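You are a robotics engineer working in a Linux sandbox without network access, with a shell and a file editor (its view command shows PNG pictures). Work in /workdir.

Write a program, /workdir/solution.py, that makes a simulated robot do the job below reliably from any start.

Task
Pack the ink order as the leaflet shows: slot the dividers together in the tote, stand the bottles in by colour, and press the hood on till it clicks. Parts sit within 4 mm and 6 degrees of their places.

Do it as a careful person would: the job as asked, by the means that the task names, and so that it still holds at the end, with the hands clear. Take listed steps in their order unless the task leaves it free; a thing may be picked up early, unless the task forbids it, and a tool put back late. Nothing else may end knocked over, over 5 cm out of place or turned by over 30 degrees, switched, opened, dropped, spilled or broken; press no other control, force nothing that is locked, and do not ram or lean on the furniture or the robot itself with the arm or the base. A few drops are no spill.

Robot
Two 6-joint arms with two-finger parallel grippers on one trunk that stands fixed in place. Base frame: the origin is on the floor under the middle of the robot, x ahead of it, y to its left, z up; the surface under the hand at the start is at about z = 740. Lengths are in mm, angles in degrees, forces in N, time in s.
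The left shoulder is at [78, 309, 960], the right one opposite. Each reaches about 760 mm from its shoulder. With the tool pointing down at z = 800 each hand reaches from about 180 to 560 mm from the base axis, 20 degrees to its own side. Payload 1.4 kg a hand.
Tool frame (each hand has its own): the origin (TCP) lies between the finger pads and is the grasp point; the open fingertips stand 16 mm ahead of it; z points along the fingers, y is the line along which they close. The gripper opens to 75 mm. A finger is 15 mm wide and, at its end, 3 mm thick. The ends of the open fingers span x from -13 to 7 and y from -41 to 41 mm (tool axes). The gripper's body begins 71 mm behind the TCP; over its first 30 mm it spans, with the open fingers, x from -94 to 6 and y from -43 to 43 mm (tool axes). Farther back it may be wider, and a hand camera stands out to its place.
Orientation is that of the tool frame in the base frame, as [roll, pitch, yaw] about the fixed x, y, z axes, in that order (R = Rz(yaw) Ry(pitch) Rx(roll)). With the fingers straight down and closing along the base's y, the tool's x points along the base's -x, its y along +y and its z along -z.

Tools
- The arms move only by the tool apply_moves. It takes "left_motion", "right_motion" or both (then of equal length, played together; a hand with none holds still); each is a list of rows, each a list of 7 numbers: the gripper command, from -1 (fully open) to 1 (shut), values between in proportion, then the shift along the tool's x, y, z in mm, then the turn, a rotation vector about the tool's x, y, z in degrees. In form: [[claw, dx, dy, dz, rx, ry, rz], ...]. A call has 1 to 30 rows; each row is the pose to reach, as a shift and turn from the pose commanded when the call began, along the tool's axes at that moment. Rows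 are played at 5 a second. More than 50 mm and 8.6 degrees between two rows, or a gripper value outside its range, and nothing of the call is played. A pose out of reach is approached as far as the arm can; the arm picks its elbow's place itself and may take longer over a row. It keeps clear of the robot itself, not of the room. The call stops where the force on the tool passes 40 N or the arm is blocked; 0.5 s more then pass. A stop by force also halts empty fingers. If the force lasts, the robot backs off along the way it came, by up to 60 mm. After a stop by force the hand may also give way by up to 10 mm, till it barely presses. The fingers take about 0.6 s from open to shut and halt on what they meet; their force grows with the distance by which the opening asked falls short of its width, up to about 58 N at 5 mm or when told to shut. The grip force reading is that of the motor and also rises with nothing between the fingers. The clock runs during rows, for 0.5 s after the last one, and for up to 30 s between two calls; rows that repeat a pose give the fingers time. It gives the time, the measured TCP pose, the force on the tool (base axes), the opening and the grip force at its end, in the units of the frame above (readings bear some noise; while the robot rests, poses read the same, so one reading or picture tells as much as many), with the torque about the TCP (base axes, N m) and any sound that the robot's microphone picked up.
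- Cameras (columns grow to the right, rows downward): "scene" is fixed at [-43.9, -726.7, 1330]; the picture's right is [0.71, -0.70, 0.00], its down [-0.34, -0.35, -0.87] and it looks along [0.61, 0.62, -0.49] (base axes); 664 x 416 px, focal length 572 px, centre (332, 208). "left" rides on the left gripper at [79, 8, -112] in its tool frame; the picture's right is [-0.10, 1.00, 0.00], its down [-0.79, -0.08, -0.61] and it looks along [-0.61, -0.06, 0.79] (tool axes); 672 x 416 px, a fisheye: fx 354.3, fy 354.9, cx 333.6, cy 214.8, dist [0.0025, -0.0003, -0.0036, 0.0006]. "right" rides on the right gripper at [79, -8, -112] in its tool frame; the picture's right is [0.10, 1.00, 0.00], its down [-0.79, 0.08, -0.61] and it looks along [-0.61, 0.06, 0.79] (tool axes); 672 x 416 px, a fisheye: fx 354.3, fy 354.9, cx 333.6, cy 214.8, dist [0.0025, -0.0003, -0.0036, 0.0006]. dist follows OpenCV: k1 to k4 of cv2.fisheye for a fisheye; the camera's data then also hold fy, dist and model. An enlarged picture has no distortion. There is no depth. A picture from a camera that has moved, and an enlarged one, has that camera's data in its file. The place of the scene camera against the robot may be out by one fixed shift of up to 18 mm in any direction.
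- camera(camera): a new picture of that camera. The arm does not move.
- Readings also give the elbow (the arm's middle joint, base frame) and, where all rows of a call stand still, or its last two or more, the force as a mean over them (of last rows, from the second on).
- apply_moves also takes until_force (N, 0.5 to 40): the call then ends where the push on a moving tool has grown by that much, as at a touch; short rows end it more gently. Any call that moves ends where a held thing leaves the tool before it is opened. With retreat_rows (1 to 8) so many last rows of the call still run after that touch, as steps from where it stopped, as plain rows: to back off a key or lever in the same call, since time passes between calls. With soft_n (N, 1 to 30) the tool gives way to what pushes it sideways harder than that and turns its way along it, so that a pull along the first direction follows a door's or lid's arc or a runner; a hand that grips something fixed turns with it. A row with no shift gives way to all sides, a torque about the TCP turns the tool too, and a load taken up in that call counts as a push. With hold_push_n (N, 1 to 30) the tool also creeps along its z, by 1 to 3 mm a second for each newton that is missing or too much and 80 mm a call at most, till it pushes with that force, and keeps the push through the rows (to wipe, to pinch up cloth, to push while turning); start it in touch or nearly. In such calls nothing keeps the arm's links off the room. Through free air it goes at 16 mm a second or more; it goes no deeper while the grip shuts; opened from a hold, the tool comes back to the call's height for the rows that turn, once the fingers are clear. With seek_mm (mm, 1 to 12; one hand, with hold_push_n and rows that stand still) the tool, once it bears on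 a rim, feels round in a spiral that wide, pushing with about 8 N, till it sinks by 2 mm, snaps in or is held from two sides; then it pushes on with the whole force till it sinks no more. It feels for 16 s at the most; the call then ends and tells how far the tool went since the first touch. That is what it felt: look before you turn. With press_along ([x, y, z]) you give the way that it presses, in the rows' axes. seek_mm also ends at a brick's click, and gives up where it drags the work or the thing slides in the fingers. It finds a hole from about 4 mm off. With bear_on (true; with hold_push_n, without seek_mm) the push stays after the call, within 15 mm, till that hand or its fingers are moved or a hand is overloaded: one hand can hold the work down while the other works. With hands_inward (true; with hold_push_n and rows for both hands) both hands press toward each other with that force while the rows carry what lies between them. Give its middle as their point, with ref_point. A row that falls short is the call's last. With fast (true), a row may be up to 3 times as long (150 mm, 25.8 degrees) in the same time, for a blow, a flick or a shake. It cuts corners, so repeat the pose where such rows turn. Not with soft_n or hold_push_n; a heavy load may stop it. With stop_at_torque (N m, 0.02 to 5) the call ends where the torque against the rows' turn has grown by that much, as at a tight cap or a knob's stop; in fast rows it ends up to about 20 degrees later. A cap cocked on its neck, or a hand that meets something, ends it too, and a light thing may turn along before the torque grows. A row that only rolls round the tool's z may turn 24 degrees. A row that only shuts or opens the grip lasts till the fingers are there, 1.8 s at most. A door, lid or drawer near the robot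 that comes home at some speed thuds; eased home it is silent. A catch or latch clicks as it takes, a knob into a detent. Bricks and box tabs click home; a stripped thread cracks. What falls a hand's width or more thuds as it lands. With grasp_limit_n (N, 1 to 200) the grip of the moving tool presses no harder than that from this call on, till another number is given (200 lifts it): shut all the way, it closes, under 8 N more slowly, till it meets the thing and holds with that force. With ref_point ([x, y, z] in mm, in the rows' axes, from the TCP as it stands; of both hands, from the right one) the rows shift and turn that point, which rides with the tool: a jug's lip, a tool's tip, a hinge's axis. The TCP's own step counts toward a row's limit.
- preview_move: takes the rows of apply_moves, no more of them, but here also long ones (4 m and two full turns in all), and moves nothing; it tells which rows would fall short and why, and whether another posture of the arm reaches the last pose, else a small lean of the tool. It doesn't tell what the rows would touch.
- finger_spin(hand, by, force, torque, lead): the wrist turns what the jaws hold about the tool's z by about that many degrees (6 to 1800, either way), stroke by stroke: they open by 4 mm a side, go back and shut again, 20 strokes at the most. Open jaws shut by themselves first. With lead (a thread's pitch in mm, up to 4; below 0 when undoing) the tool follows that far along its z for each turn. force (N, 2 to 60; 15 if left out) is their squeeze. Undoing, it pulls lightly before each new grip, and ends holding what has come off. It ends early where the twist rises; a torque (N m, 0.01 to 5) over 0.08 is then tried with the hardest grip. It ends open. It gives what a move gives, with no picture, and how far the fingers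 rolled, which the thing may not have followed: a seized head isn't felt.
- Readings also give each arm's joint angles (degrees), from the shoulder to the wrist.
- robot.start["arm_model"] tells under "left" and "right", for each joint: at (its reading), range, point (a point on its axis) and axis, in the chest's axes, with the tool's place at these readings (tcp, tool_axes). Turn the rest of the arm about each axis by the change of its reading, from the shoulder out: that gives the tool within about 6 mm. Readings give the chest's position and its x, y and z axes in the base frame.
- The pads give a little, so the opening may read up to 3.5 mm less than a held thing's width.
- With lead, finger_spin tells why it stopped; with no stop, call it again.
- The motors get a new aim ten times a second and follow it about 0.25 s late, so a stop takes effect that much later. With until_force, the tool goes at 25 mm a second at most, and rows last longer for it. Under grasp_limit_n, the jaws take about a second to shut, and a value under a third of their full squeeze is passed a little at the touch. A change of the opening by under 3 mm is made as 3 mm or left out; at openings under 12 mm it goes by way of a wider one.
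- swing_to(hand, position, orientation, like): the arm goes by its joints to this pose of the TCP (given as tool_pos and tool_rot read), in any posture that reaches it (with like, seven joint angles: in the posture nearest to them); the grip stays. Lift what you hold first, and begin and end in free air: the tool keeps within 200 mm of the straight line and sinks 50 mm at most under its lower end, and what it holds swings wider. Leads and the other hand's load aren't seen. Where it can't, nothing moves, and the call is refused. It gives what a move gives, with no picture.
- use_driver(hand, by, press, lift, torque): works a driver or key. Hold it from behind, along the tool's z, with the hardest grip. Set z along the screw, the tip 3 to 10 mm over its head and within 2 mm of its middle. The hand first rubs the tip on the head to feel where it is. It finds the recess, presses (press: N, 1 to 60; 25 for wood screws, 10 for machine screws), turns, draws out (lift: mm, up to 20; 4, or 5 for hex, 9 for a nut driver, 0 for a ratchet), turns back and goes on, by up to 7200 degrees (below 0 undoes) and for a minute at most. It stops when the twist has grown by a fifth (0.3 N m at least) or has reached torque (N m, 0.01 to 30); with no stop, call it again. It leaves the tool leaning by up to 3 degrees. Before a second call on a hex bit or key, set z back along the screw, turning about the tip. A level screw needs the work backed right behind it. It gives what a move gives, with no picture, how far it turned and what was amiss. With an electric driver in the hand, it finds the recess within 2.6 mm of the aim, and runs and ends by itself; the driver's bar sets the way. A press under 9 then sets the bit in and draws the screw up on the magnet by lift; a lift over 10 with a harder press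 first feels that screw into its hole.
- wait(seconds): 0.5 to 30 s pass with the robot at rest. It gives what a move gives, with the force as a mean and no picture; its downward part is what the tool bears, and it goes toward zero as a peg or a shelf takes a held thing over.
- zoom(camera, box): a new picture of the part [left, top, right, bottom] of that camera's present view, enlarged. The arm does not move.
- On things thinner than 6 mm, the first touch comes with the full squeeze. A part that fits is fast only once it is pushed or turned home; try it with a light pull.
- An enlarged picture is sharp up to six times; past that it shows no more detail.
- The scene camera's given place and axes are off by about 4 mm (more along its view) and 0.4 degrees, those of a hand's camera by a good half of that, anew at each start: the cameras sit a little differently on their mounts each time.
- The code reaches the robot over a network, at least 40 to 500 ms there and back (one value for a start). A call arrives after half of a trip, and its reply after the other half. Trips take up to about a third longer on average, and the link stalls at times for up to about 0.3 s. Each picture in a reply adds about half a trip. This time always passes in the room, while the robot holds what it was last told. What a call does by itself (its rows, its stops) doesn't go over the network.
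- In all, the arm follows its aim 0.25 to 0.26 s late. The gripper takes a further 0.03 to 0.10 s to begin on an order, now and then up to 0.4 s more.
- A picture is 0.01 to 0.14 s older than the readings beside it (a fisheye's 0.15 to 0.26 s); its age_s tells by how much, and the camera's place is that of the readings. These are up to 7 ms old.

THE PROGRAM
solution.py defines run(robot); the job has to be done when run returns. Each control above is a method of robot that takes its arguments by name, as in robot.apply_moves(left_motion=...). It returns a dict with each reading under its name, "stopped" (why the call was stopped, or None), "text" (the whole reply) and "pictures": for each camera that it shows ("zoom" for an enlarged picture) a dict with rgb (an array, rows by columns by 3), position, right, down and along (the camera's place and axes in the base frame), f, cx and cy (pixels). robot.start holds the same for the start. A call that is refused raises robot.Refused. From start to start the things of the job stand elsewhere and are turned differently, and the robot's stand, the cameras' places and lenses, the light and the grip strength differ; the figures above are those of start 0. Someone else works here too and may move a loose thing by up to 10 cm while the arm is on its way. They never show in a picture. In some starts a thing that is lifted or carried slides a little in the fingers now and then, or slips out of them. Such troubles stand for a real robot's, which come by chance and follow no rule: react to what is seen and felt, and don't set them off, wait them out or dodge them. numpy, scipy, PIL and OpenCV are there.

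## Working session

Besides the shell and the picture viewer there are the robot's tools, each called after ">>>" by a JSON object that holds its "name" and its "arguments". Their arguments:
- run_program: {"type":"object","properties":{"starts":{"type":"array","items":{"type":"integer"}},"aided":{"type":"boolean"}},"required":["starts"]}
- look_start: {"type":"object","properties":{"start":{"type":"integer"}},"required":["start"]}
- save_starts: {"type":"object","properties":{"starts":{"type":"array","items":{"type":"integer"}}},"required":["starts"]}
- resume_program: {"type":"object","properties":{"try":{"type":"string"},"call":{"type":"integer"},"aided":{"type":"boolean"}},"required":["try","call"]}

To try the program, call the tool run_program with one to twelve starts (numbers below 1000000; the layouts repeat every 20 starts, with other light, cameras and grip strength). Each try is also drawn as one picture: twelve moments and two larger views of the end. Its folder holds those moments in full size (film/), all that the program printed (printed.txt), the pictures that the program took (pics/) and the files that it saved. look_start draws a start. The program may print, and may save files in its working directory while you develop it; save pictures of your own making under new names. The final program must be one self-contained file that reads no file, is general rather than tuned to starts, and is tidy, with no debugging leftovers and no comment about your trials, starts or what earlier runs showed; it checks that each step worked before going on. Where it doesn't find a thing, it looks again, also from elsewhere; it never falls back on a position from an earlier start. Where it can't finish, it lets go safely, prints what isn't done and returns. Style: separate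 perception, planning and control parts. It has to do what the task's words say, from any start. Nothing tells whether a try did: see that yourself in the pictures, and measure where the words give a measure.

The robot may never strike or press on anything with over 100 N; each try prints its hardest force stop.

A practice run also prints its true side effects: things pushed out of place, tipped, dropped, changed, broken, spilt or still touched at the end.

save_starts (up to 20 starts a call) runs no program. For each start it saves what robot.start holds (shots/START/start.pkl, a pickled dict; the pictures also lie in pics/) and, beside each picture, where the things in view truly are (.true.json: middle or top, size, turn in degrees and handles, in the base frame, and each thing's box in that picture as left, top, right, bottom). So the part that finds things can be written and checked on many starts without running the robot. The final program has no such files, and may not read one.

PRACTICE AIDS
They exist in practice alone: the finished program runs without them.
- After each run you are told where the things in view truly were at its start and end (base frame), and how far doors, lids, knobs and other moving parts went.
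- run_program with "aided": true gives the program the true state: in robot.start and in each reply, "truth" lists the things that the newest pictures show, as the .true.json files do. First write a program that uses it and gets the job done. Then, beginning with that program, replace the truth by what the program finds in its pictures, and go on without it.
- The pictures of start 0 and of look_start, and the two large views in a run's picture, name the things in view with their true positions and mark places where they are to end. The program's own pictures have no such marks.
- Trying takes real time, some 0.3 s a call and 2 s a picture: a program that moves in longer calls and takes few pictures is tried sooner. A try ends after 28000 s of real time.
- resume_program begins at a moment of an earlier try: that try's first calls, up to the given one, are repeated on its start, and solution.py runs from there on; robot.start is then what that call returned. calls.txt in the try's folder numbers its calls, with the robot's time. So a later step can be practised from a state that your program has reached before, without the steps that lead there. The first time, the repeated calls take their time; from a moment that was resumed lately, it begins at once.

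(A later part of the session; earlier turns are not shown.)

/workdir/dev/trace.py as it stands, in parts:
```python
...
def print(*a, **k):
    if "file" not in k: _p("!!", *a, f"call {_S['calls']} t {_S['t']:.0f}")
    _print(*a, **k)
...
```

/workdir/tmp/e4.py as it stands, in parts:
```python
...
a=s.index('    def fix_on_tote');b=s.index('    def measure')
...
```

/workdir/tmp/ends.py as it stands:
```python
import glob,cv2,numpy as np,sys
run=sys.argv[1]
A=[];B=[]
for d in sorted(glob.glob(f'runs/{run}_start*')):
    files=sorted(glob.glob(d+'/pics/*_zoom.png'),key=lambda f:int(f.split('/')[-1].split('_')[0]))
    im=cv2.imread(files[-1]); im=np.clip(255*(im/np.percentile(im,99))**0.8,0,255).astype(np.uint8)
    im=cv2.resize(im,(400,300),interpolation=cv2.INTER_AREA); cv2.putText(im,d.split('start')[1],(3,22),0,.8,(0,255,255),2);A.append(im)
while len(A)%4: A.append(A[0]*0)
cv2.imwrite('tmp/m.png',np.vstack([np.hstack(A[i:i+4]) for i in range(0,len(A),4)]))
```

>>> {"name": "run_program", "arguments": {"starts": [351,352,353,354,355,356,357,358,359,360,361,362]}}

```text
start 351: the program ran to its end; ended at 1392 s after 678 calls; force stops 0; side effects: none; picture: runs/055_start351/film.png
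truly, at the start (base frame, mm): short divider middle [544.0, 114.0, 782.0], turned 4.0 degrees; short divider middle [542.0, 152.0, 782.0], turned 4.0 degrees; short divider middle [539.0, 190.0, 782.0], turned 4.0 degrees; long divider middle [537.0, 228.0, 782.0], turned 4.0 degrees; long divider middle [534.0, 266.0, 782.0], turned 4.0 degrees; red ink bottle middle [515.0, -314.0, 791.0], turned -90.0 degrees; blue ink bottle middle [359.0, -119.0, 791.0], turned -95.0 degrees; blue ink bottle middle [325.0, -336.0, 791.0], turned -73.0 degrees; red ink bottle middle [599.0, -237.0, 791.0], turned -31.0 degrees; black ink bottle middle [332.0, -221.0, 791.0], turned -15.0 degrees; black ink bottle middle [516.0, -380.0, 791.0], turned 28.0 degrees; black ink bottle middle [429.0, -351.0, 791.0], turned 35.0 degrees; black ink bottle middle [607.0, -306.0, 791.0], turned 83.0 degrees; red ink bottle middle [500.0, -504.0, 791.0], turned 104.0 degrees; blue ink bottle middle [625.0, -500.0, 791.0], turned 130.0 degrees; blue ink bottle middle [504.0, -243.0, 791.0], turned 165.0 degrees
truly, at the end (base frame, mm): short divider middle [534.0, -9.0, 784.0], turned 0.0 degrees; short divider middle [534.0, -59.0, 784.0], turned 0.0 degrees; short divider middle [535.0, -109.0, 784.0], turned 1.0 degrees; long divider middle [509.0, -59.0, 784.0], turned -90.0 degrees; long divider middle [559.0, -59.0, 784.0], turned -90.0 degrees; red ink bottle middle [484.0, -134.0, 799.0], turned -71.0 degrees; blue ink bottle middle [486.0, -82.0, 799.0], turned -174.0 degrees; blue ink bottle middle [484.0, -33.0, 799.0], turned -44.0 degrees; red ink bottle middle [586.0, 16.0, 799.0], turned -42.0 degrees; black ink bottle middle [535.0, 17.0, 799.0], turned 3.0 degrees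; black ink bottle middle [535.0, -84.0, 799.0], turned 95.0 degrees; black ink bottle middle [535.0, -134.0, 799.0], turned 98.0 degrees; black ink bottle middle [534.0, -35.0, 799.0], turned 140.0 degrees; red ink bottle middle [584.0, -134.0, 799.0], turned 148.0 degrees; blue ink bottle middle [585.0, -84.0, 799.0], turned -162.0 degrees; blue ink bottle middle [585.0, -35.0, 799.0], turned -175.0 degrees
Setback with the red bottles: the red bottle slipped out of the fingers.
The order is packed.

start 352: the program ran to its end; ended at 1118 s after 579 calls; force stops 0; side effects: none; picture: runs/055_start352/film.png
truly, at the start (base frame, mm): short divider middle [535.0, 112.0, 782.0], turned 6.0 degrees; short divider middle [531.0, 150.0, 782.0], turned 6.0 degrees; short divider middle [528.0, 188.0, 782.0], turned 6.0 degrees; long divider middle [524.0, 225.0, 782.0], turned 6.0 degrees; long divider middle [520.0, 263.0, 782.0], turned 6.0 degrees; red ink bottle middle [518.0, -310.0, 791.0], turned -80.0 degrees; blue ink bottle middle [378.0, -132.0, 791.0], turned -69.0 degrees; blue ink bottle middle [318.0, -396.0, 791.0], turned -72.0 degrees; red ink bottle middle [646.0, -223.0, 791.0], turned -4.0 degrees; black ink bottle middle [389.0, -280.0, 791.0], turned 4.0 degrees; black ink bottle middle [515.0, -388.0, 791.0], turned 25.0 degrees; black ink bottle middle [433.0, -400.0, 791.0], turned 44.0 degrees; black ink bottle middle [605.0, -313.0, 791.0], turned 55.0 degrees; red ink bottle middle [468.0, -494.0, 791.0], turned 101.0 degrees; blue ink bottle middle [673.0, -386.0, 791.0], turned 79.0 degrees; blue ink bottle middle [574.0, -237.0, 791.0], turned 131.0 degrees
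truly, at the end (base frame, mm): short divider middle [534.0, -111.0, 784.0], turned -1.0 degrees; short divider middle [535.0, -11.0, 784.0], turned 1.0 degrees; short divider middle [535.0, -61.0, 784.0], turned 0.0 degrees; long divider middle [510.0, -61.0, 784.0], turned -90.0 degrees; long divider middle [560.0, -61.0, 784.0], turned -90.0 degrees; red ink bottle middle [486.0, -135.0, 799.0], turned -114.0 degrees; blue ink bottle middle [585.0, -35.0, 799.0], turned -72.0 degrees; blue ink bottle middle [485.0, -85.0, 799.0], turned -22.0 degrees; red ink bottle middle [486.0, 16.0, 799.0], turned 26.0 degrees; black ink bottle middle [534.0, 15.0, 799.0], turned 30.0 degrees; black ink bottle middle [535.0, -86.0, 799.0], turned 64.0 degrees; black ink bottle middle [536.0, -34.0, 799.0], turned 125.0 degrees; black ink bottle middle [535.0, -134.0, 799.0], turned 136.0 degrees; red ink bottle middle [584.0, 16.0, 799.0], turned 123.0 degrees; blue ink bottle middle [485.0, -35.0, 799.0], turned 157.0 degrees; blue ink bottle middle [585.0, -85.0, 799.0], turned 150.0 degrees
The order is packed.

start 353: the program ran to its end; ended at 1141 s after 573 calls; force stops 0; side effects: none; picture: runs/055_start353/film.png
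truly, at the start (base frame, mm): short divider middle [546.0, 70.0, 782.0], turned -2.0 degrees; short divider middle [547.0, 108.0, 782.0], turned -2.0 degrees; short divider middle [549.0, 146.0, 782.0], turned -2.0 degrees; long divider middle [550.0, 184.0, 782.0], turned -2.0 degrees; long divider middle [551.0, 222.0, 782.0], turned -2.0 degrees; red ink bottle middle [509.0, -367.0, 791.0], turned -101.0 degrees; blue ink bottle middle [324.0, -192.0, 791.0], turned -30.0 degrees; blue ink bottle middle [444.0, -515.0, 791.0], turned -32.0 degrees; red ink bottle middle [600.0, -281.0, 791.0], turned -7.0 degrees; black ink bottle middle [408.0, -339.0, 791.0], turned -13.0 degrees; black ink bottle middle [515.0, -438.0, 791.0], turned 25.0 degrees; black ink bottle middle [384.0, -425.0, 791.0], turned 32.0 degrees; black ink bottle middle [620.0, -353.0, 791.0], turned 78.0 degrees; red ink bottle middle [515.0, -532.0, 791.0], turned 99.0 degrees; blue ink bottle middle [664.0, -544.0, 791.0], turned 110.0 degrees; blue ink bottle middle [487.0, -296.0, 791.0], turned 160.0 degrees
truly, at the end (base frame, mm): short divider middle [534.0, -159.0, 784.0], turned 0.0 degrees; short divider middle [534.0, -59.0, 784.0], turned 1.0 degrees; short divider middle [534.0, -109.0, 784.0], turned 1.0 degrees; long divider middle [509.0, -109.0, 784.0], turned -90.0 degrees; long divider middle [559.0, -109.0, 784.0], turned -90.0 degrees; red ink bottle middle [483.0, -184.0, 799.0], turned -133.0 degrees; blue ink bottle middle [485.0, -85.0, 799.0], turned -37.0 degrees; blue ink bottle middle [586.0, -134.0, 799.0], turned 46.0 degrees; red ink bottle middle [585.0, -185.0, 799.0], turned 46.0 degrees; black ink bottle middle [535.0, -85.0, 799.0], turned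 59.0 degrees; black ink bottle middle [534.0, -35.0, 799.0], turned 74.0 degrees; black ink bottle middle [535.0, -185.0, 799.0], turned 19.0 degrees; black ink bottle middle [534.0, -135.0, 799.0], turned 148.0 degrees; red ink bottle middle [584.0, -34.0, 799.0], turned 126.0 degrees; blue ink bottle middle [484.0, -134.0, 799.0], turned 141.0 degrees; blue ink bottle middle [585.0, -83.0, 799.0], turned -178.0 degrees
The order is packed.

start 354: the program ran to its end; ended at 1418 s after 641 calls; force stops 0; side effects: none; picture: runs/055_start354/film.png
truly, at the start (base frame, mm): short divider middle [469.0, 214.0, 782.0], turned 4.0 degrees; short divider middle [466.0, 252.0, 782.0], turned 4.0 degrees; short divider middle [463.0, 290.0, 782.0], turned 4.0 degrees; long divider middle [461.0, 328.0, 782.0], turned 4.0 degrees; long divider middle [458.0, 366.0, 782.0], turned 4.0 degrees; red ink bottle middle [500.0, -212.0, 791.0], turned -92.0 degrees; blue ink bottle middle [382.0, -143.0, 791.0], turned -44.0 degrees; blue ink bottle middle [346.0, -314.0, 791.0], turned -11.0 degrees; red ink bottle middle [589.0, -140.0, 791.0], turned -24.0 degrees; black ink bottle middle [370.0, -219.0, 791.0], turned 7.0 degrees; black ink bottle middle [519.0, -282.0, 791.0], turned 23.0 degrees; black ink bottle middle [424.0, -305.0, 791.0], turned 45.0 degrees; black ink bottle middle [590.0, -214.0, 791.0], turned 71.0 degrees; red ink bottle middle [522.0, -381.0, 791.0], turned 95.0 degrees; blue ink bottle middle [706.0, -340.0, 791.0], turned 130.0 degrees; blue ink bottle middle [477.0, -136.0, 791.0], turned 148.0 degrees
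truly, at the end (base frame, mm): short divider middle [533.0, 91.0, 784.0], turned 1.0 degrees; short divider middle [534.0, -9.0, 784.0], turned -1.0 degrees; short divider middle [533.0, 41.0, 784.0], turned 1.0 degrees; long divider middle [559.0, 42.0, 784.0], turned -90.0 degrees; long divider middle [509.0, 42.0, 784.0], turned -90.0 degrees; red ink bottle middle [582.0, 117.0, 799.0], turned -49.0 degrees; blue ink bottle middle [585.0, 66.0, 799.0], turned -12.0 degrees; blue ink bottle middle [485.0, 65.0, 799.0], turned 28.0 degrees; red ink bottle middle [485.0, 116.0, 799.0], turned 3.0 degrees; black ink bottle middle [534.0, 116.0, 799.0], turned 47.0 degrees; black ink bottle middle [535.0, -33.0, 799.0], turned 69.0 degrees; black ink bottle middle [535.0, 67.0, 799.0], turned 111.0 degrees; black ink bottle middle [535.0, 17.0, 799.0], turned 114.0 degrees; red ink bottle middle [485.0, -34.0, 799.0], turned -171.0 degrees; blue ink bottle middle [483.0, 15.0, 799.0], turned 162.0 degrees; blue ink bottle middle [584.0, 15.0, 799.0], turned 133.0 degrees
Setback with divider 1: the long divider slipped out of the fingers.
Setback with divider 3: the short divider slipped out of the fingers.
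Setback with divider 3: the short divider is neither in its guides nor in the rack.
Setback with the black bottles: the black bottle slipped out of the fingers.
The order is packed.

start 355: the program ran to its end; ended at 1158 s after 628 calls; force stops 0; side effects: none; picture: runs/055_start355/film.png
truly, at the start (base frame, mm): short divider middle [520.0, 152.0, 782.0], turned 1.0 degrees; short divider middle [520.0, 190.0, 782.0], turned 1.0 degrees; short divider middle [519.0, 228.0, 782.0], turned 1.0 degrees; long divider middle [519.0, 266.0, 782.0], turned 1.0 degrees; long divider middle [519.0, 304.0, 782.0], turned 1.0 degrees; red ink bottle middle [512.0, -263.0, 791.0], turned -87.0 degrees; blue ink bottle middle [370.0, -182.0, 791.0], turned -81.0 degrees; blue ink bottle middle [385.0, -426.0, 791.0], turned -78.0 degrees; red ink bottle middle [651.0, -188.0, 791.0], turned -16.0 degrees; black ink bottle middle [361.0, -260.0, 791.0], turned 33.0 degrees; black ink bottle middle [434.0, -263.0, 791.0], turned 2.0 degrees; black ink bottle middle [481.0, -339.0, 791.0], turned 45.0 degrees; black ink bottle middle [600.0, -265.0, 791.0], turned 77.0 degrees; red ink bottle middle [489.0, -445.0, 791.0], turned 65.0 degrees; blue ink bottle middle [695.0, -414.0, 791.0], turned 99.0 degrees; blue ink bottle middle [508.0, -192.0, 791.0], turned 150.0 degrees
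truly, at the end (base frame, mm): short divider middle [535.0, 41.0, 784.0], turned 1.0 degrees; short divider middle [535.0, -9.0, 784.0], turned 1.0 degrees; short divider middle [535.0, -59.0, 784.0], turned 0.0 degrees; long divider middle [511.0, -10.0, 784.0], turned -90.0 degrees; long divider middle [560.0, -9.0, 784.0], turned -90.0 degrees; red ink bottle middle [487.0, 66.0, 799.0], turned -38.0 degrees; blue ink bottle middle [584.0, 16.0, 799.0], turned -72.0 degrees; blue ink bottle middle [585.0, -35.0, 799.0], turned -38.0 degrees; red ink bottle middle [488.0, -85.0, 799.0], turned -82.0 degrees; black ink bottle middle [536.0, 67.0, 799.0], turned 63.0 degrees; black ink bottle middle [535.0, -84.0, 799.0], turned 51.0 degrees; black ink bottle middle [536.0, 16.0, 799.0], turned 133.0 degrees; black ink bottle middle [535.0, -34.0, 799.0], turned 134.0 degrees; red ink bottle middle [586.0, 65.0, 799.0], turned 83.0 degrees; blue ink bottle middle [485.0, -35.0, 799.0], turned 119.0 degrees; blue ink bottle middle [486.0, 16.0, 799.0], turned 179.0 degrees
The order is packed.

start 356: the program ran to its end; ended at 1194 s after 628 calls; force stops 0; side effects: none; picture: runs/055_start356/film.png
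truly, at the start (base frame, mm): short divider middle [532.0, 160.0, 782.0], turned -6.0 degrees; short divider middle [536.0, 198.0, 782.0], turned -6.0 degrees; short divider middle [540.0, 236.0, 782.0], turned -6.0 degrees; long divider middle [544.0, 274.0, 782.0], turned -6.0 degrees; long divider middle [548.0, 311.0, 782.0], turned -6.0 degrees; red ink bottle middle [508.0, -267.0, 791.0], turned -92.0 degrees; blue ink bottle middle [361.0, -132.0, 791.0], turned -55.0 degrees; blue ink bottle middle [360.0, -293.0, 791.0], turned -8.0 degrees; red ink bottle middle [590.0, -190.0, 791.0], turned -21.0 degrees; black ink bottle middle [408.0, -219.0, 791.0], turned -11.0 degrees; black ink bottle middle [515.0, -338.0, 791.0], turned 25.0 degrees; black ink bottle middle [439.0, -338.0, 791.0], turned 74.0 degrees; black ink bottle middle [579.0, -262.0, 791.0], turned 76.0 degrees; red ink bottle middle [500.0, -431.0, 791.0], turned 65.0 degrees; blue ink bottle middle [584.0, -452.0, 791.0], turned 110.0 degrees; blue ink bottle middle [494.0, -199.0, 791.0], turned 140.0 degrees
truly, at the end (base frame, mm): short divider middle [533.0, 41.0, 784.0], turned 1.0 degrees; short divider middle [533.0, -9.0, 784.0], turned 1.0 degrees; short divider middle [534.0, -59.0, 784.0], turned -1.0 degrees; long divider middle [559.0, -9.0, 784.0], turned -90.0 degrees; long divider middle [509.0, -9.0, 784.0], turned -90.0 degrees; red ink bottle middle [485.0, -82.0, 799.0], turned -140.0 degrees; blue ink bottle middle [584.0, 16.0, 799.0], turned -56.0 degrees; blue ink bottle middle [584.0, -34.0, 799.0], turned 23.0 degrees; red ink bottle middle [586.0, 65.0, 799.0], turned -34.0 degrees; black ink bottle middle [534.0, 16.0, 799.0], turned 32.0 degrees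; black ink bottle middle [535.0, -34.0, 799.0], turned 86.0 degrees; black ink bottle middle [535.0, 67.0, 799.0], turned 113.0 degrees; black ink bottle middle [535.0, -85.0, 799.0], turned 130.0 degrees; red ink bottle middle [485.0, 66.0, 799.0], turned 133.0 degrees; blue ink bottle middle [485.0, -34.0, 799.0], turned 169.0 degrees; blue ink bottle middle [486.0, 16.0, 799.0], turned 170.0 degrees
The order is packed.

start 357: the program ran to its end; ended at 1368 s after 631 calls; force stops 0; side effects: none; picture: runs/055_start357/film.png
truly, at the start (base frame, mm): short divider middle [531.0, 155.0, 782.0], turned 1.0 degrees; short divider middle [530.0, 193.0, 782.0], turned 1.0 degrees; short divider middle [529.0, 231.0, 782.0], turned 1.0 degrees; long divider middle [528.0, 269.0, 782.0], turned 1.0 degrees; long divider middle [527.0, 307.0, 782.0], turned 1.0 degrees; red ink bottle middle [499.0, -265.0, 791.0], turned -91.0 degrees; blue ink bottle middle [349.0, -167.0, 791.0], turned -96.0 degrees; blue ink bottle middle [403.0, -442.0, 791.0], turned -35.0 degrees; red ink bottle middle [622.0, -192.0, 791.0], turned -17.0 degrees; black ink bottle middle [338.0, -259.0, 791.0], turned -3.0 degrees; black ink bottle middle [515.0, -338.0, 791.0], turned 25.0 degrees; black ink bottle middle [424.0, -210.0, 791.0], turned 11.0 degrees; black ink bottle middle [614.0, -261.0, 791.0], turned 86.0 degrees; red ink bottle middle [503.0, -438.0, 791.0], turned 96.0 degrees; blue ink bottle middle [693.0, -352.0, 791.0], turned 115.0 degrees; blue ink bottle middle [498.0, -186.0, 791.0], turned 135.0 degrees
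truly, at the end (base frame, mm): short divider middle [534.0, 40.0, 784.0], turned 1.0 degrees; short divider middle [535.0, -10.0, 784.0], turned 0.0 degrees; short divider middle [534.0, -60.0, 784.0], turned -1.0 degrees; long divider middle [509.0, -10.0, 784.0], turned -90.0 degrees; long divider middle [559.0, -10.0, 784.0], turned -90.0 degrees; red ink bottle middle [484.0, -85.0, 799.0], turned -134.0 degrees; blue ink bottle middle [586.0, -35.0, 799.0], turned -86.0 degrees; blue ink bottle middle [584.0, 16.0, 799.0], turned 17.0 degrees; red ink bottle middle [485.0, 66.0, 799.0], turned 21.0 degrees; black ink bottle middle [534.0, -84.0, 799.0], turned 46.0 degrees; black ink bottle middle [535.0, 67.0, 799.0], turned 66.0 degrees; black ink bottle middle [534.0, 15.0, 799.0], turned 53.0 degrees; black ink bottle middle [535.0, -34.0, 799.0], turned 144.0 degrees; red ink bottle middle [584.0, -84.0, 799.0], turned 138.0 degrees; blue ink bottle middle [485.0, -35.0, 799.0], turned 145.0 degrees; blue ink bottle middle [485.0, 16.0, 799.0], turned 164.0 degrees
The order is packed.

start 358: the program ran to its end; ended at 2864 s after 880 calls; force stops 0; side effects: ink bottle11 on the floor; picture: runs/055_start358/film.png
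truly, at the start (base frame, mm): short divider middle [549.0, 160.0, 782.0], turned 7.0 degrees; short divider middle [544.0, 198.0, 782.0], turned 7.0 degrees; short divider middle [539.0, 235.0, 782.0], turned 7.0 degrees; long divider middle [534.0, 273.0, 782.0], turned 7.0 degrees; long divider middle [530.0, 311.0, 782.0], turned 7.0 degrees; red ink bottle middle [523.0, -260.0, 791.0], turned -98.0 degrees; blue ink bottle middle [423.0, -174.0, 791.0], turned -37.0 degrees; blue ink bottle middle [380.0, -427.0, 791.0], turned -78.0 degrees; red ink bottle middle [632.0, -188.0, 791.0], turned 6.0 degrees; black ink bottle middle [363.0, -268.0, 791.0], turned -30.0 degrees; black ink bottle middle [515.0, -336.0, 791.0], turned 22.0 degrees; black ink bottle middle [405.0, -346.0, 791.0], turned 68.0 degrees; black ink bottle middle [600.0, -259.0, 791.0], turned 66.0 degrees; red ink bottle middle [470.0, -451.0, 791.0], turned 112.0 degrees; blue ink bottle middle [662.0, -438.0, 791.0], turned 96.0 degrees; blue ink bottle middle [502.0, -183.0, 791.0], turned 136.0 degrees
truly, at the end (base frame, mm): short divider middle [534.0, 40.0, 784.0], turned 3.0 degrees; short divider middle [534.0, -10.0, 784.0], turned 1.0 degrees; short divider middle [534.0, -60.0, 784.0], turned 1.0 degrees; long divider middle [509.0, -11.0, 784.0], turned -90.0 degrees; long divider middle [559.0, -9.0, 784.0], turned -90.0 degrees; red ink bottle middle [485.0, 65.0, 799.0], turned -62.0 degrees; blue ink bottle middle [486.0, 14.0, 799.0], turned -16.0 degrees; blue ink bottle middle [585.0, -36.0, 799.0], turned -27.0 degrees; red ink bottle middle [583.0, -85.0, 799.0], turned -4.0 degrees; black ink bottle middle [535.0, 67.0, 799.0], turned -1.0 degrees; black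 ink bottle middle [536.0, -34.0, 799.0], turned 85.0 degrees; black ink bottle middle [536.0, 16.0, 799.0], turned 142.0 degrees; black ink bottle middle [536.0, -84.0, 799.0], turned -122.0 degrees; red ink bottle middle [583.0, 66.0, 799.0], turned 128.0 degrees; blue ink bottle middle [584.0, 16.0, 799.0], turned 143.0 degrees; blue ink bottle middle [485.0, -33.0, 799.0], turned 128.0 degrees
Setback with divider 2: the long divider slipped out of the fingers.
Setback with the black bottles: the black bottle slipped out of the fingers.
Setback with the black bottles: the red bottle slipped out of the fingers.
Setback with the red bottles: a red bottle was not found.
Setback with the red bottles: a red bottle was not found.
Setback with the red bottles: a red bottle was not found.
Setback with the red bottles: a red bottle was not found.
Setback with the red bottles: a red bottle was not found.
Not done: the red bottles, the hood.

start 359: the program ran to its end; ended at 1455 s after 621 calls; force stops 0; side effects: none; picture: runs/055_start359/film.png
truly, at the start (base frame, mm): short divider middle [531.0, 111.0, 782.0], turned 6.0 degrees; short divider middle [527.0, 149.0, 782.0], turned 6.0 degrees; short divider middle [523.0, 187.0, 782.0], turned 6.0 degrees; long divider middle [519.0, 225.0, 782.0], turned 6.0 degrees; long divider middle [516.0, 263.0, 782.0], turned 6.0 degrees; red ink bottle middle [554.0, -312.0, 791.0], turned -101.0 degrees; blue ink bottle middle [366.0, -166.0, 791.0], turned -57.0 degrees; blue ink bottle middle [466.0, -479.0, 791.0], turned -55.0 degrees; red ink bottle middle [641.0, -236.0, 791.0], turned -30.0 degrees; black ink bottle middle [389.0, -252.0, 791.0], turned -20.0 degrees; black ink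 bottle middle [457.0, -299.0, 791.0], turned -11.0 degrees; black ink bottle middle [463.0, -402.0, 791.0], turned 49.0 degrees; black ink bottle middle [714.0, -319.0, 791.0], turned 56.0 degrees; red ink bottle middle [567.0, -481.0, 791.0], turned 91.0 degrees; blue ink bottle middle [715.0, -481.0, 791.0], turned 105.0 degrees; blue ink bottle middle [526.0, -244.0, 791.0], turned 167.0 degrees
truly, at the end (base frame, mm): short divider middle [585.0, -110.0, 784.0], turned 0.0 degrees; short divider middle [584.0, -11.0, 784.0], turned -1.0 degrees; short divider middle [584.0, -60.0, 784.0], turned 0.0 degrees; long divider middle [560.0, -60.0, 784.0], turned -90.0 degrees; long divider middle [609.0, -61.0, 784.0], turned -90.0 degrees; red ink bottle middle [635.0, 15.0, 799.0], turned -94.0 degrees; blue ink bottle middle [535.0, -34.0, 799.0], turned -49.0 degrees; blue ink bottle middle [634.0, -83.0, 799.0], turned -26.0 degrees; red ink bottle middle [536.0, 16.0, 799.0], turned 19.0 degrees; black ink bottle middle [585.0, 16.0, 799.0], turned -3.0 degrees; black ink bottle middle [586.0, -35.0, 799.0], turned 60.0 degrees; black ink bottle middle [586.0, -84.0, 799.0], turned 120.0 degrees; black ink bottle middle [586.0, -135.0, 799.0], turned 102.0 degrees; red ink bottle middle [535.0, -134.0, 799.0], turned 100.0 degrees; blue ink bottle middle [534.0, -86.0, 799.0], turned 145.0 degrees; blue ink bottle middle [635.0, -36.0, 799.0], turned 166.0 degrees
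The order is packed.

start 360: the program ran to its end; ended at 1080 s after 566 calls; force stops 0; side effects: none; picture: runs/055_start360/film.png
truly, at the start (base frame, mm): short divider middle [563.0, 147.0, 782.0], turned 1.0 degrees; short divider middle [562.0, 185.0, 782.0], turned 1.0 degrees; short divider middle [562.0, 223.0, 782.0], turned 1.0 degrees; long divider middle [561.0, 261.0, 782.0], turned 1.0 degrees; long divider middle [561.0, 299.0, 782.0], turned 1.0 degrees; red ink bottle middle [515.0, -264.0, 791.0], turned -90.0 degrees; blue ink bottle middle [353.0, -134.0, 791.0], turned -54.0 degrees; blue ink bottle middle [366.0, -344.0, 791.0], turned -42.0 degrees; red ink bottle middle [631.0, -183.0, 791.0], turned 4.0 degrees; black ink bottle middle [378.0, -223.0, 791.0], turned -15.0 degrees; black ink bottle middle [515.0, -338.0, 791.0], turned 25.0 degrees; black ink bottle middle [440.0, -338.0, 791.0], turned 48.0 degrees; black ink bottle middle [619.0, -271.0, 791.0], turned 86.0 degrees; red ink bottle middle [436.0, -426.0, 791.0], turned 61.0 degrees; blue ink bottle middle [570.0, -437.0, 791.0], turned 141.0 degrees; blue ink bottle middle [459.0, -178.0, 791.0], turned 128.0 degrees
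truly, at the end (base frame, mm): short divider middle [534.0, 41.0, 784.0], turned 0.0 degrees; short divider middle [534.0, -9.0, 784.0], turned 0.0 degrees; short divider middle [534.0, -59.0, 784.0], turned 0.0 degrees; long divider middle [509.0, -8.0, 784.0], turned -90.0 degrees; long divider middle [559.0, -9.0, 784.0], turned -90.0 degrees; red ink bottle middle [584.0, -86.0, 799.0], turned -71.0 degrees; blue ink bottle middle [585.0, -34.0, 799.0], turned -44.0 degrees; blue ink bottle middle [584.0, 17.0, 799.0], turned 0.0 degrees; red ink bottle middle [485.0, -84.0, 799.0], turned 45.0 degrees; black ink bottle middle [535.0, 17.0, 799.0], turned 28.0 degrees; black ink bottle middle [535.0, -84.0, 799.0], turned 99.0 degrees; black ink bottle middle [535.0, 65.0, 799.0], turned 97.0 degrees; black ink bottle middle [534.0, -35.0, 799.0], turned 140.0 degrees; red ink bottle middle [584.0, 66.0, 799.0], turned 81.0 degrees; blue ink bottle middle [484.0, 16.0, 799.0], turned -161.0 degrees; blue ink bottle middle [486.0, -33.0, 799.0], turned 69.0 degrees
The order is packed.

start 361: the program ran to its end; ended at 1378 s after 615 calls; force stops 0; side effects: none; picture: runs/055_start361/film.png
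truly, at the start (base frame, mm): short divider middle [526.0, 156.0, 782.0], turned 7.0 degrees; short divider middle [522.0, 194.0, 782.0], turned 7.0 degrees; short divider middle [517.0, 232.0, 782.0], turned 7.0 degrees; long divider middle [512.0, 269.0, 782.0], turned 7.0 degrees; long divider middle [507.0, 307.0, 782.0], turned 7.0 degrees; red ink bottle middle [511.0, -264.0, 791.0], turned -87.0 degrees; blue ink bottle middle [328.0, -131.0, 791.0], turned -31.0 degrees; blue ink bottle middle [435.0, -421.0, 791.0], turned -42.0 degrees; red ink bottle middle [613.0, -183.0, 791.0], turned -4.0 degrees; black ink bottle middle [421.0, -195.0, 791.0], turned -31.0 degrees; black ink bottle middle [515.0, -343.0, 791.0], turned 25.0 degrees; black ink bottle middle [380.0, -303.0, 791.0], turned 77.0 degrees; black ink bottle middle [594.0, -266.0, 791.0], turned 82.0 degrees; red ink bottle middle [512.0, -438.0, 791.0], turned 112.0 degrees; blue ink bottle middle [666.0, -398.0, 791.0], turned 96.0 degrees; blue ink bottle middle [521.0, -197.0, 791.0], turned 145.0 degrees
truly, at the end (base frame, mm): short divider middle [534.0, 41.0, 784.0], turned 1.0 degrees; short divider middle [534.0, -9.0, 784.0], turned 0.0 degrees; short divider middle [534.0, -59.0, 784.0], turned -1.0 degrees; long divider middle [510.0, -9.0, 784.0], turned -90.0 degrees; long divider middle [560.0, -9.0, 784.0], turned -90.0 degrees; red ink bottle middle [484.0, -84.0, 799.0], turned -134.0 degrees; blue ink bottle middle [485.0, 15.0, 799.0], turned -30.0 degrees; blue ink bottle middle [486.0, -34.0, 799.0], turned 36.0 degrees; red ink bottle middle [585.0, 66.0, 799.0], turned -7.0 degrees; black ink bottle middle [535.0, -84.0, 799.0], turned 32.0 degrees; black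 ink bottle middle [535.0, -35.0, 799.0], turned 79.0 degrees; black ink bottle middle [535.0, 67.0, 799.0], turned 117.0 degrees; black ink bottle middle [536.0, 18.0, 799.0], turned 137.0 degrees; red ink bottle middle [585.0, -83.0, 799.0], turned 139.0 degrees; blue ink bottle middle [587.0, 16.0, 799.0], turned 135.0 degrees; blue ink bottle middle [587.0, -36.0, 799.0], turned 167.0 degrees
Setback with the red bottles: the red bottle slipped out of the fingers.
The order is packed.

start 362: the program ran to its end; ended at 1250 s after 619 calls; force stops 0; side effects: none; picture: runs/055_start362/film.png
truly, at the start (base frame, mm): short divider middle [525.0, 161.0, 782.0], turned -2.0 degrees; short divider middle [526.0, 199.0, 782.0], turned -2.0 degrees; short divider middle [527.0, 237.0, 782.0], turned -2.0 degrees; long divider middle [528.0, 275.0, 782.0], turned -2.0 degrees; long divider middle [529.0, 313.0, 782.0], turned -2.0 degrees; red ink bottle middle [515.0, -264.0, 791.0], turned -90.0 degrees; blue ink bottle middle [335.0, -121.0, 791.0], turned -94.0 degrees; blue ink bottle middle [341.0, -345.0, 791.0], turned -48.0 degrees; red ink bottle middle [594.0, -191.0, 791.0], turned -17.0 degrees; black ink bottle middle [344.0, -187.0, 791.0], turned -13.0 degrees; black ink bottle middle [385.0, -263.0, 791.0], turned 24.0 degrees; black ink bottle middle [420.0, -379.0, 791.0], turned 40.0 degrees; black ink bottle middle [598.0, -260.0, 791.0], turned 83.0 degrees; red ink bottle middle [495.0, -414.0, 791.0], turned 110.0 degrees; blue ink bottle middle [691.0, -286.0, 791.0], turned 92.0 degrees; blue ink bottle middle [508.0, -200.0, 791.0], turned 111.0 degrees
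truly, at the end (base frame, mm): short divider middle [534.0, 41.0, 784.0], turned 1.0 degrees; short divider middle [534.0, -9.0, 784.0], turned 0.0 degrees; short divider middle [535.0, -59.0, 784.0], turned 0.0 degrees; long divider middle [559.0, -9.0, 784.0], turned -90.0 degrees; long divider middle [509.0, -9.0, 784.0], turned -90.0 degrees; red ink bottle middle [484.0, -83.0, 799.0], turned -140.0 degrees; blue ink bottle middle [584.0, -34.0, 799.0], turned -89.0 degrees; blue ink bottle middle [485.0, 16.0, 799.0], turned 1.0 degrees; red ink bottle middle [584.0, 66.0, 799.0], turned -31.0 degrees; black ink bottle middle [535.0, 16.0, 799.0], turned 12.0 degrees; black ink bottle middle [534.0, -34.0, 799.0], turned 85.0 degrees; black ink bottle middle [536.0, 67.0, 799.0], turned 90.0 degrees; black ink bottle middle [533.0, -84.0, 799.0], turned 134.0 degrees; red ink bottle middle [485.0, 65.0, 799.0], turned 173.0 degrees; blue ink bottle middle [484.0, -35.0, 799.0], turned 98.0 degrees; blue ink bottle middle [586.0, 16.0, 799.0], turned 129.0 degrees
The order is packed.
```

```bash
cd /workdir && python tmp/ends.py 055; ls runs/055_start358 | head; grep -n -i -E "slip|left the|leaves|thud" runs/055_start358/calls.txt | cut -c1-260 | head; sed -n 1,3p runs/055_start358/calls.txt | cut -c1-200
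```

```text
calls.txt
film
film.png
pics
printed.txt
solution.py
1 5.8 s apply_moves
2 6.0 s zoom
3 10.7 s apply_moves
```

View /workdir/tmp/m.png

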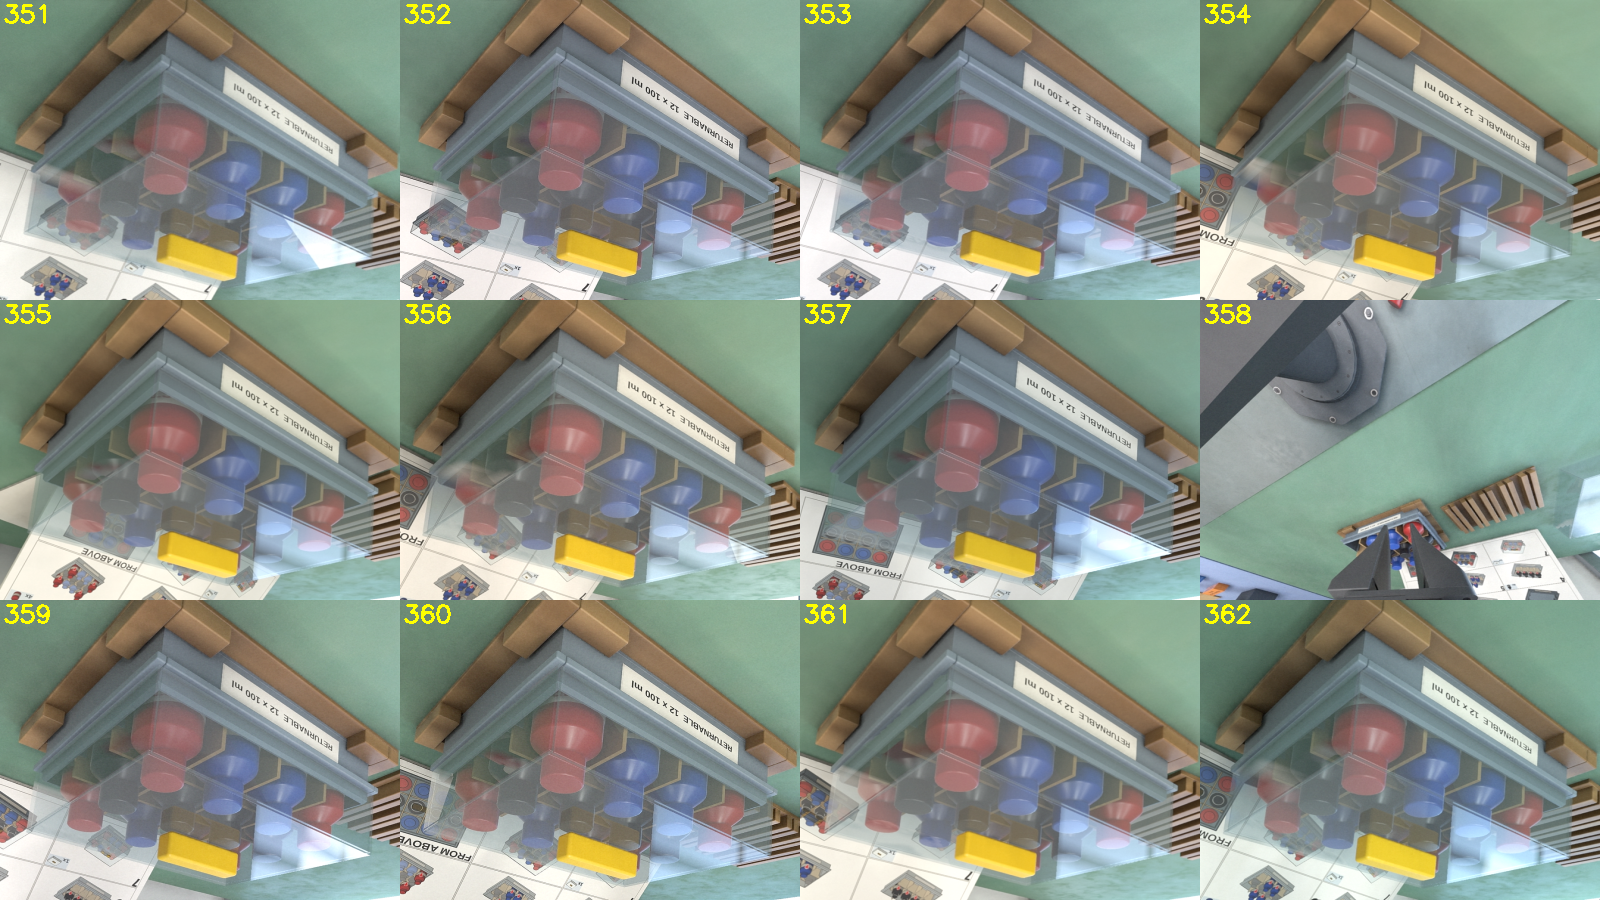

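View /workdir/runs/055_start358/film.png

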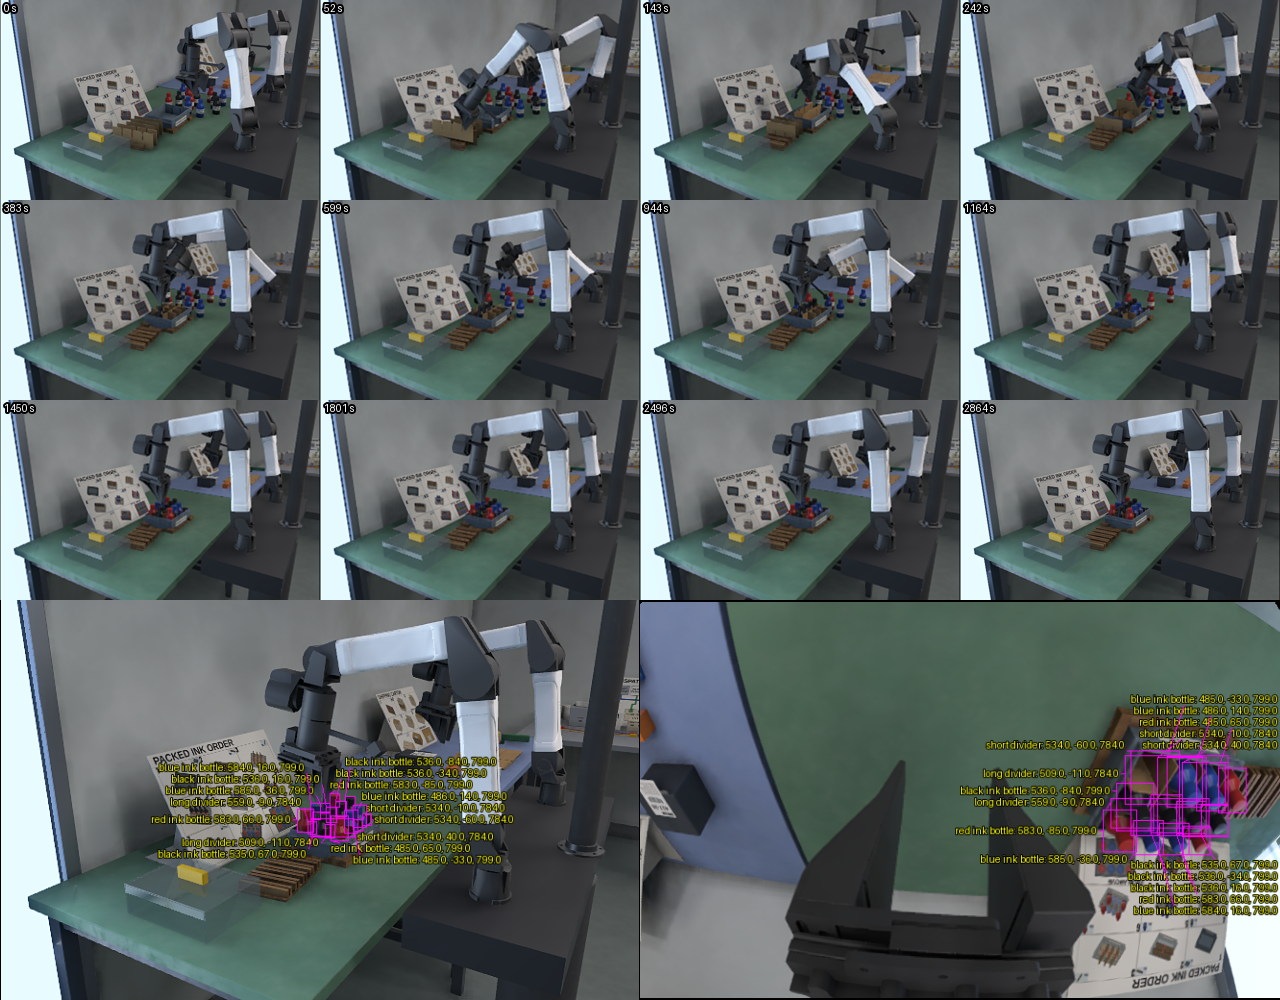

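```bash
cd /workdir && cat > tmp/meas.py <<'E'
import numpy as np
# tote centre, then per start: short dividers (x,y), long dividers (x,y), bottles (x,y), as told after the run
R={351:((534,-60),[(534,-9),(534,-59),(535,-109),(509,-59),(559,-59)],[(484,-134),(486,-82),(484,-33),(586,16),(535,17),(535,-84),(535,-134),(534,-35),(584,-134),(585,-84),(585,-35)]),
352:((534,-60),[(534,-111),(535,-11),(535,-61),(510,-61),(560,-61)],[(486,-135),(585,-35),(485,-85),(486,16),(534,15),(535,-86),(536,-34),(535,-134),(584,16),(485,-35),(585,-85)]),
353:((534,-110),[(534,-159),(534,-59),(534,-109),(509,-109),(559,-109)],[(483,-184),(485,-85),(586,-134),(585,-185),(535,-85),(534,-35),(535,-185),(534,-135),(584,-34),(484,-134),(585,-83)]),
354:((534,40),[(533,91),(534,-9),(533,41),(559,42),(509,42)],[(582,117),(585,66),(485,65),(485,116),(534,116),(535,-33),(535,67),(535,17),(485,-34),(483,15),(584,15)]),
355:((534,-10),[(535,41),(535,-9),(535,-59),(511,-10),(560,-9)],[(487,66),(584,16),(585,-35),(488,-85),(536,67),(535,-84),(536,16),(535,-34),(586,65),(485,-35),(486,16)]),
356:((534,-10),[(533,41),(533,-9),(534,-59),(559,-9),(509,-9)],[(485,-82),(584,16),(584,-34),(586,65),(534,16),(535,-34),(535,67),(535,-85),(485,66),(485,-34),(486,16)]),
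357:((534,-10),[(534,40),(535,-10),(534,-60),(509,-10),(559,-10)],[(484,-85),(586,-35),(584,16),(485,66),(534,-84),(535,67),(534,15),(535,-34),(584,-84),(485,-35),(485,16)]),
359:((584,-60),[(585,-110),(584,-11),(584,-60),(560,-60),(609,-61)],[(635,15),(535,-34),(634,-83),(536,16),(585,16),(586,-35),(586,-84),(586,-135),(535,-134),(534,-86),(635,-36)]),
360:((534,-10),[(534,41),(534,-9),(534,-59),(509,-8),(559,-9)],[(584,-86),(585,-34),(584,17),(485,-84),(535,17),(535,-84),(535,65),(534,-35),(584,66),(484,16),(486,-33)]),
361:((534,-10),[(534,41),(534,-9),(534,-59),(510,-9),(560,-9)],[(484,-84),(485,15),(486,-34),(585,66),(535,-84),(535,-35),(535,67),(536,18),(585,-83),(587,16),(587,-36)]),
362:((534,-10),[(534,41),(534,-9),(535,-59),(559,-9),(509,-9)],[(484,-83),(584,-34),(485,16),(584,66),(535,16),(534,-34),(536,67),(533,-84),(485,65),(484,-35),(586,16)])}
C=np.array([(x,y) for x in(-50,0,50) for y in(-75,-25,25,75)])
for s,(c,d,b) in R.items():
    f=lambda o:max(np.linalg.norm(C+o-p,axis=1).min() for p in np.array(b))
    print(s,'worst bottle: base %.1f, against the dividers %.1f'%(f(np.array(c)),f(np.mean(d,0))))
E
python tmp/meas.py; md5sum solution.py clean_055.py runs/055_start362/solution.py; head -16 solution.py; grep -n "^# [A-Z].*" solution.py | grep -E "Geometry|Models|Kinem|Perception|Planning|Control|shapes"; grep -n -E "open\(|pickle|truth|print\(|sleep" solution.py; python - <<'E'
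import ast,re
s=open('/workdir/solution.py').read();t=ast.parse(s)
names=[n.name for n in ast.walk(t) if isinstance(n,(ast.FunctionDef,ast.ClassDef))]+[x.id for n in t.body if isinstance(n,ast.Assign) for g in n.targets for x in ast.walk(g) if isinstance(x,ast.Name)]+[a.asname or a.name for n in t.body if isinstance(n,(ast.Import,ast.ImportFrom)) for a in n.names]
print('unused:',[n for n in set(names) if len(re.findall(r'\b'+n+r'\b',s))<2])
E
```

```text
351 worst bottle: base 3.6, against the dividers 2.7
352 worst bottle: base 2.2, against the dividers 2.3
353 worst bottle: base 2.2, against the dividers 2.0
354 worst bottle: base 2.8, against the dividers 2.0
355 worst bottle: base 4.0, against the dividers 2.9
356 worst bottle: base 3.2, against the dividers 2.6
357 worst bottle: base 2.2, against the dividers 2.2
359 worst bottle: base 2.2, against the dividers 2.4
360 worst bottle: base 2.8, against the dividers 2.2
361 worst bottle: base 3.6, against the dividers 3.3
362 worst bottle: base 2.8, against the dividers 2.1
f81a99486f22c887dfcedce91e15277a  solution.py
f81a99486f22c887dfcedce91e15277a  clean_055.py
f81a99486f22c887dfcedce91e15277a  runs/055_start362/solution.py
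import itertools
from collections import Counter
from dataclasses import dataclass, replace
from functools import partial

import cv2
import numpy as np
from scipy.ndimage import distance_transform_edt
from scipy.optimize import differential_evolution
from scipy.spatial import ConvexHull
from scipy.spatial.transform import Rotation

# =============================================================================
# Geometry.  Lengths are in mm, angles in degrees, poses are 4 x 4 matrices.
# =============================================================================

14:# Geometry.  Lengths are in mm, angles in degrees, poses are 4 x 4 matrices.
269:# The shapes of the things and of the hand.
496:# Perception, part 1: pictures, colours, and fitting shapes to their edges.
788:# Perception, part 2: where the hands and the things truly are.
1229:# Planning: grasps, clearances and paths.
1617:# Control: one hand, on joints that are soft, stick and have play.
1846:# Control: the job, step by step.
2454:                print(f"Setback with {name}: {failure}.")
2476:    print("Not done: " + ", ".join(name for name, _ in steps) + "." if steps else "The order is packed.")
unused: []
```

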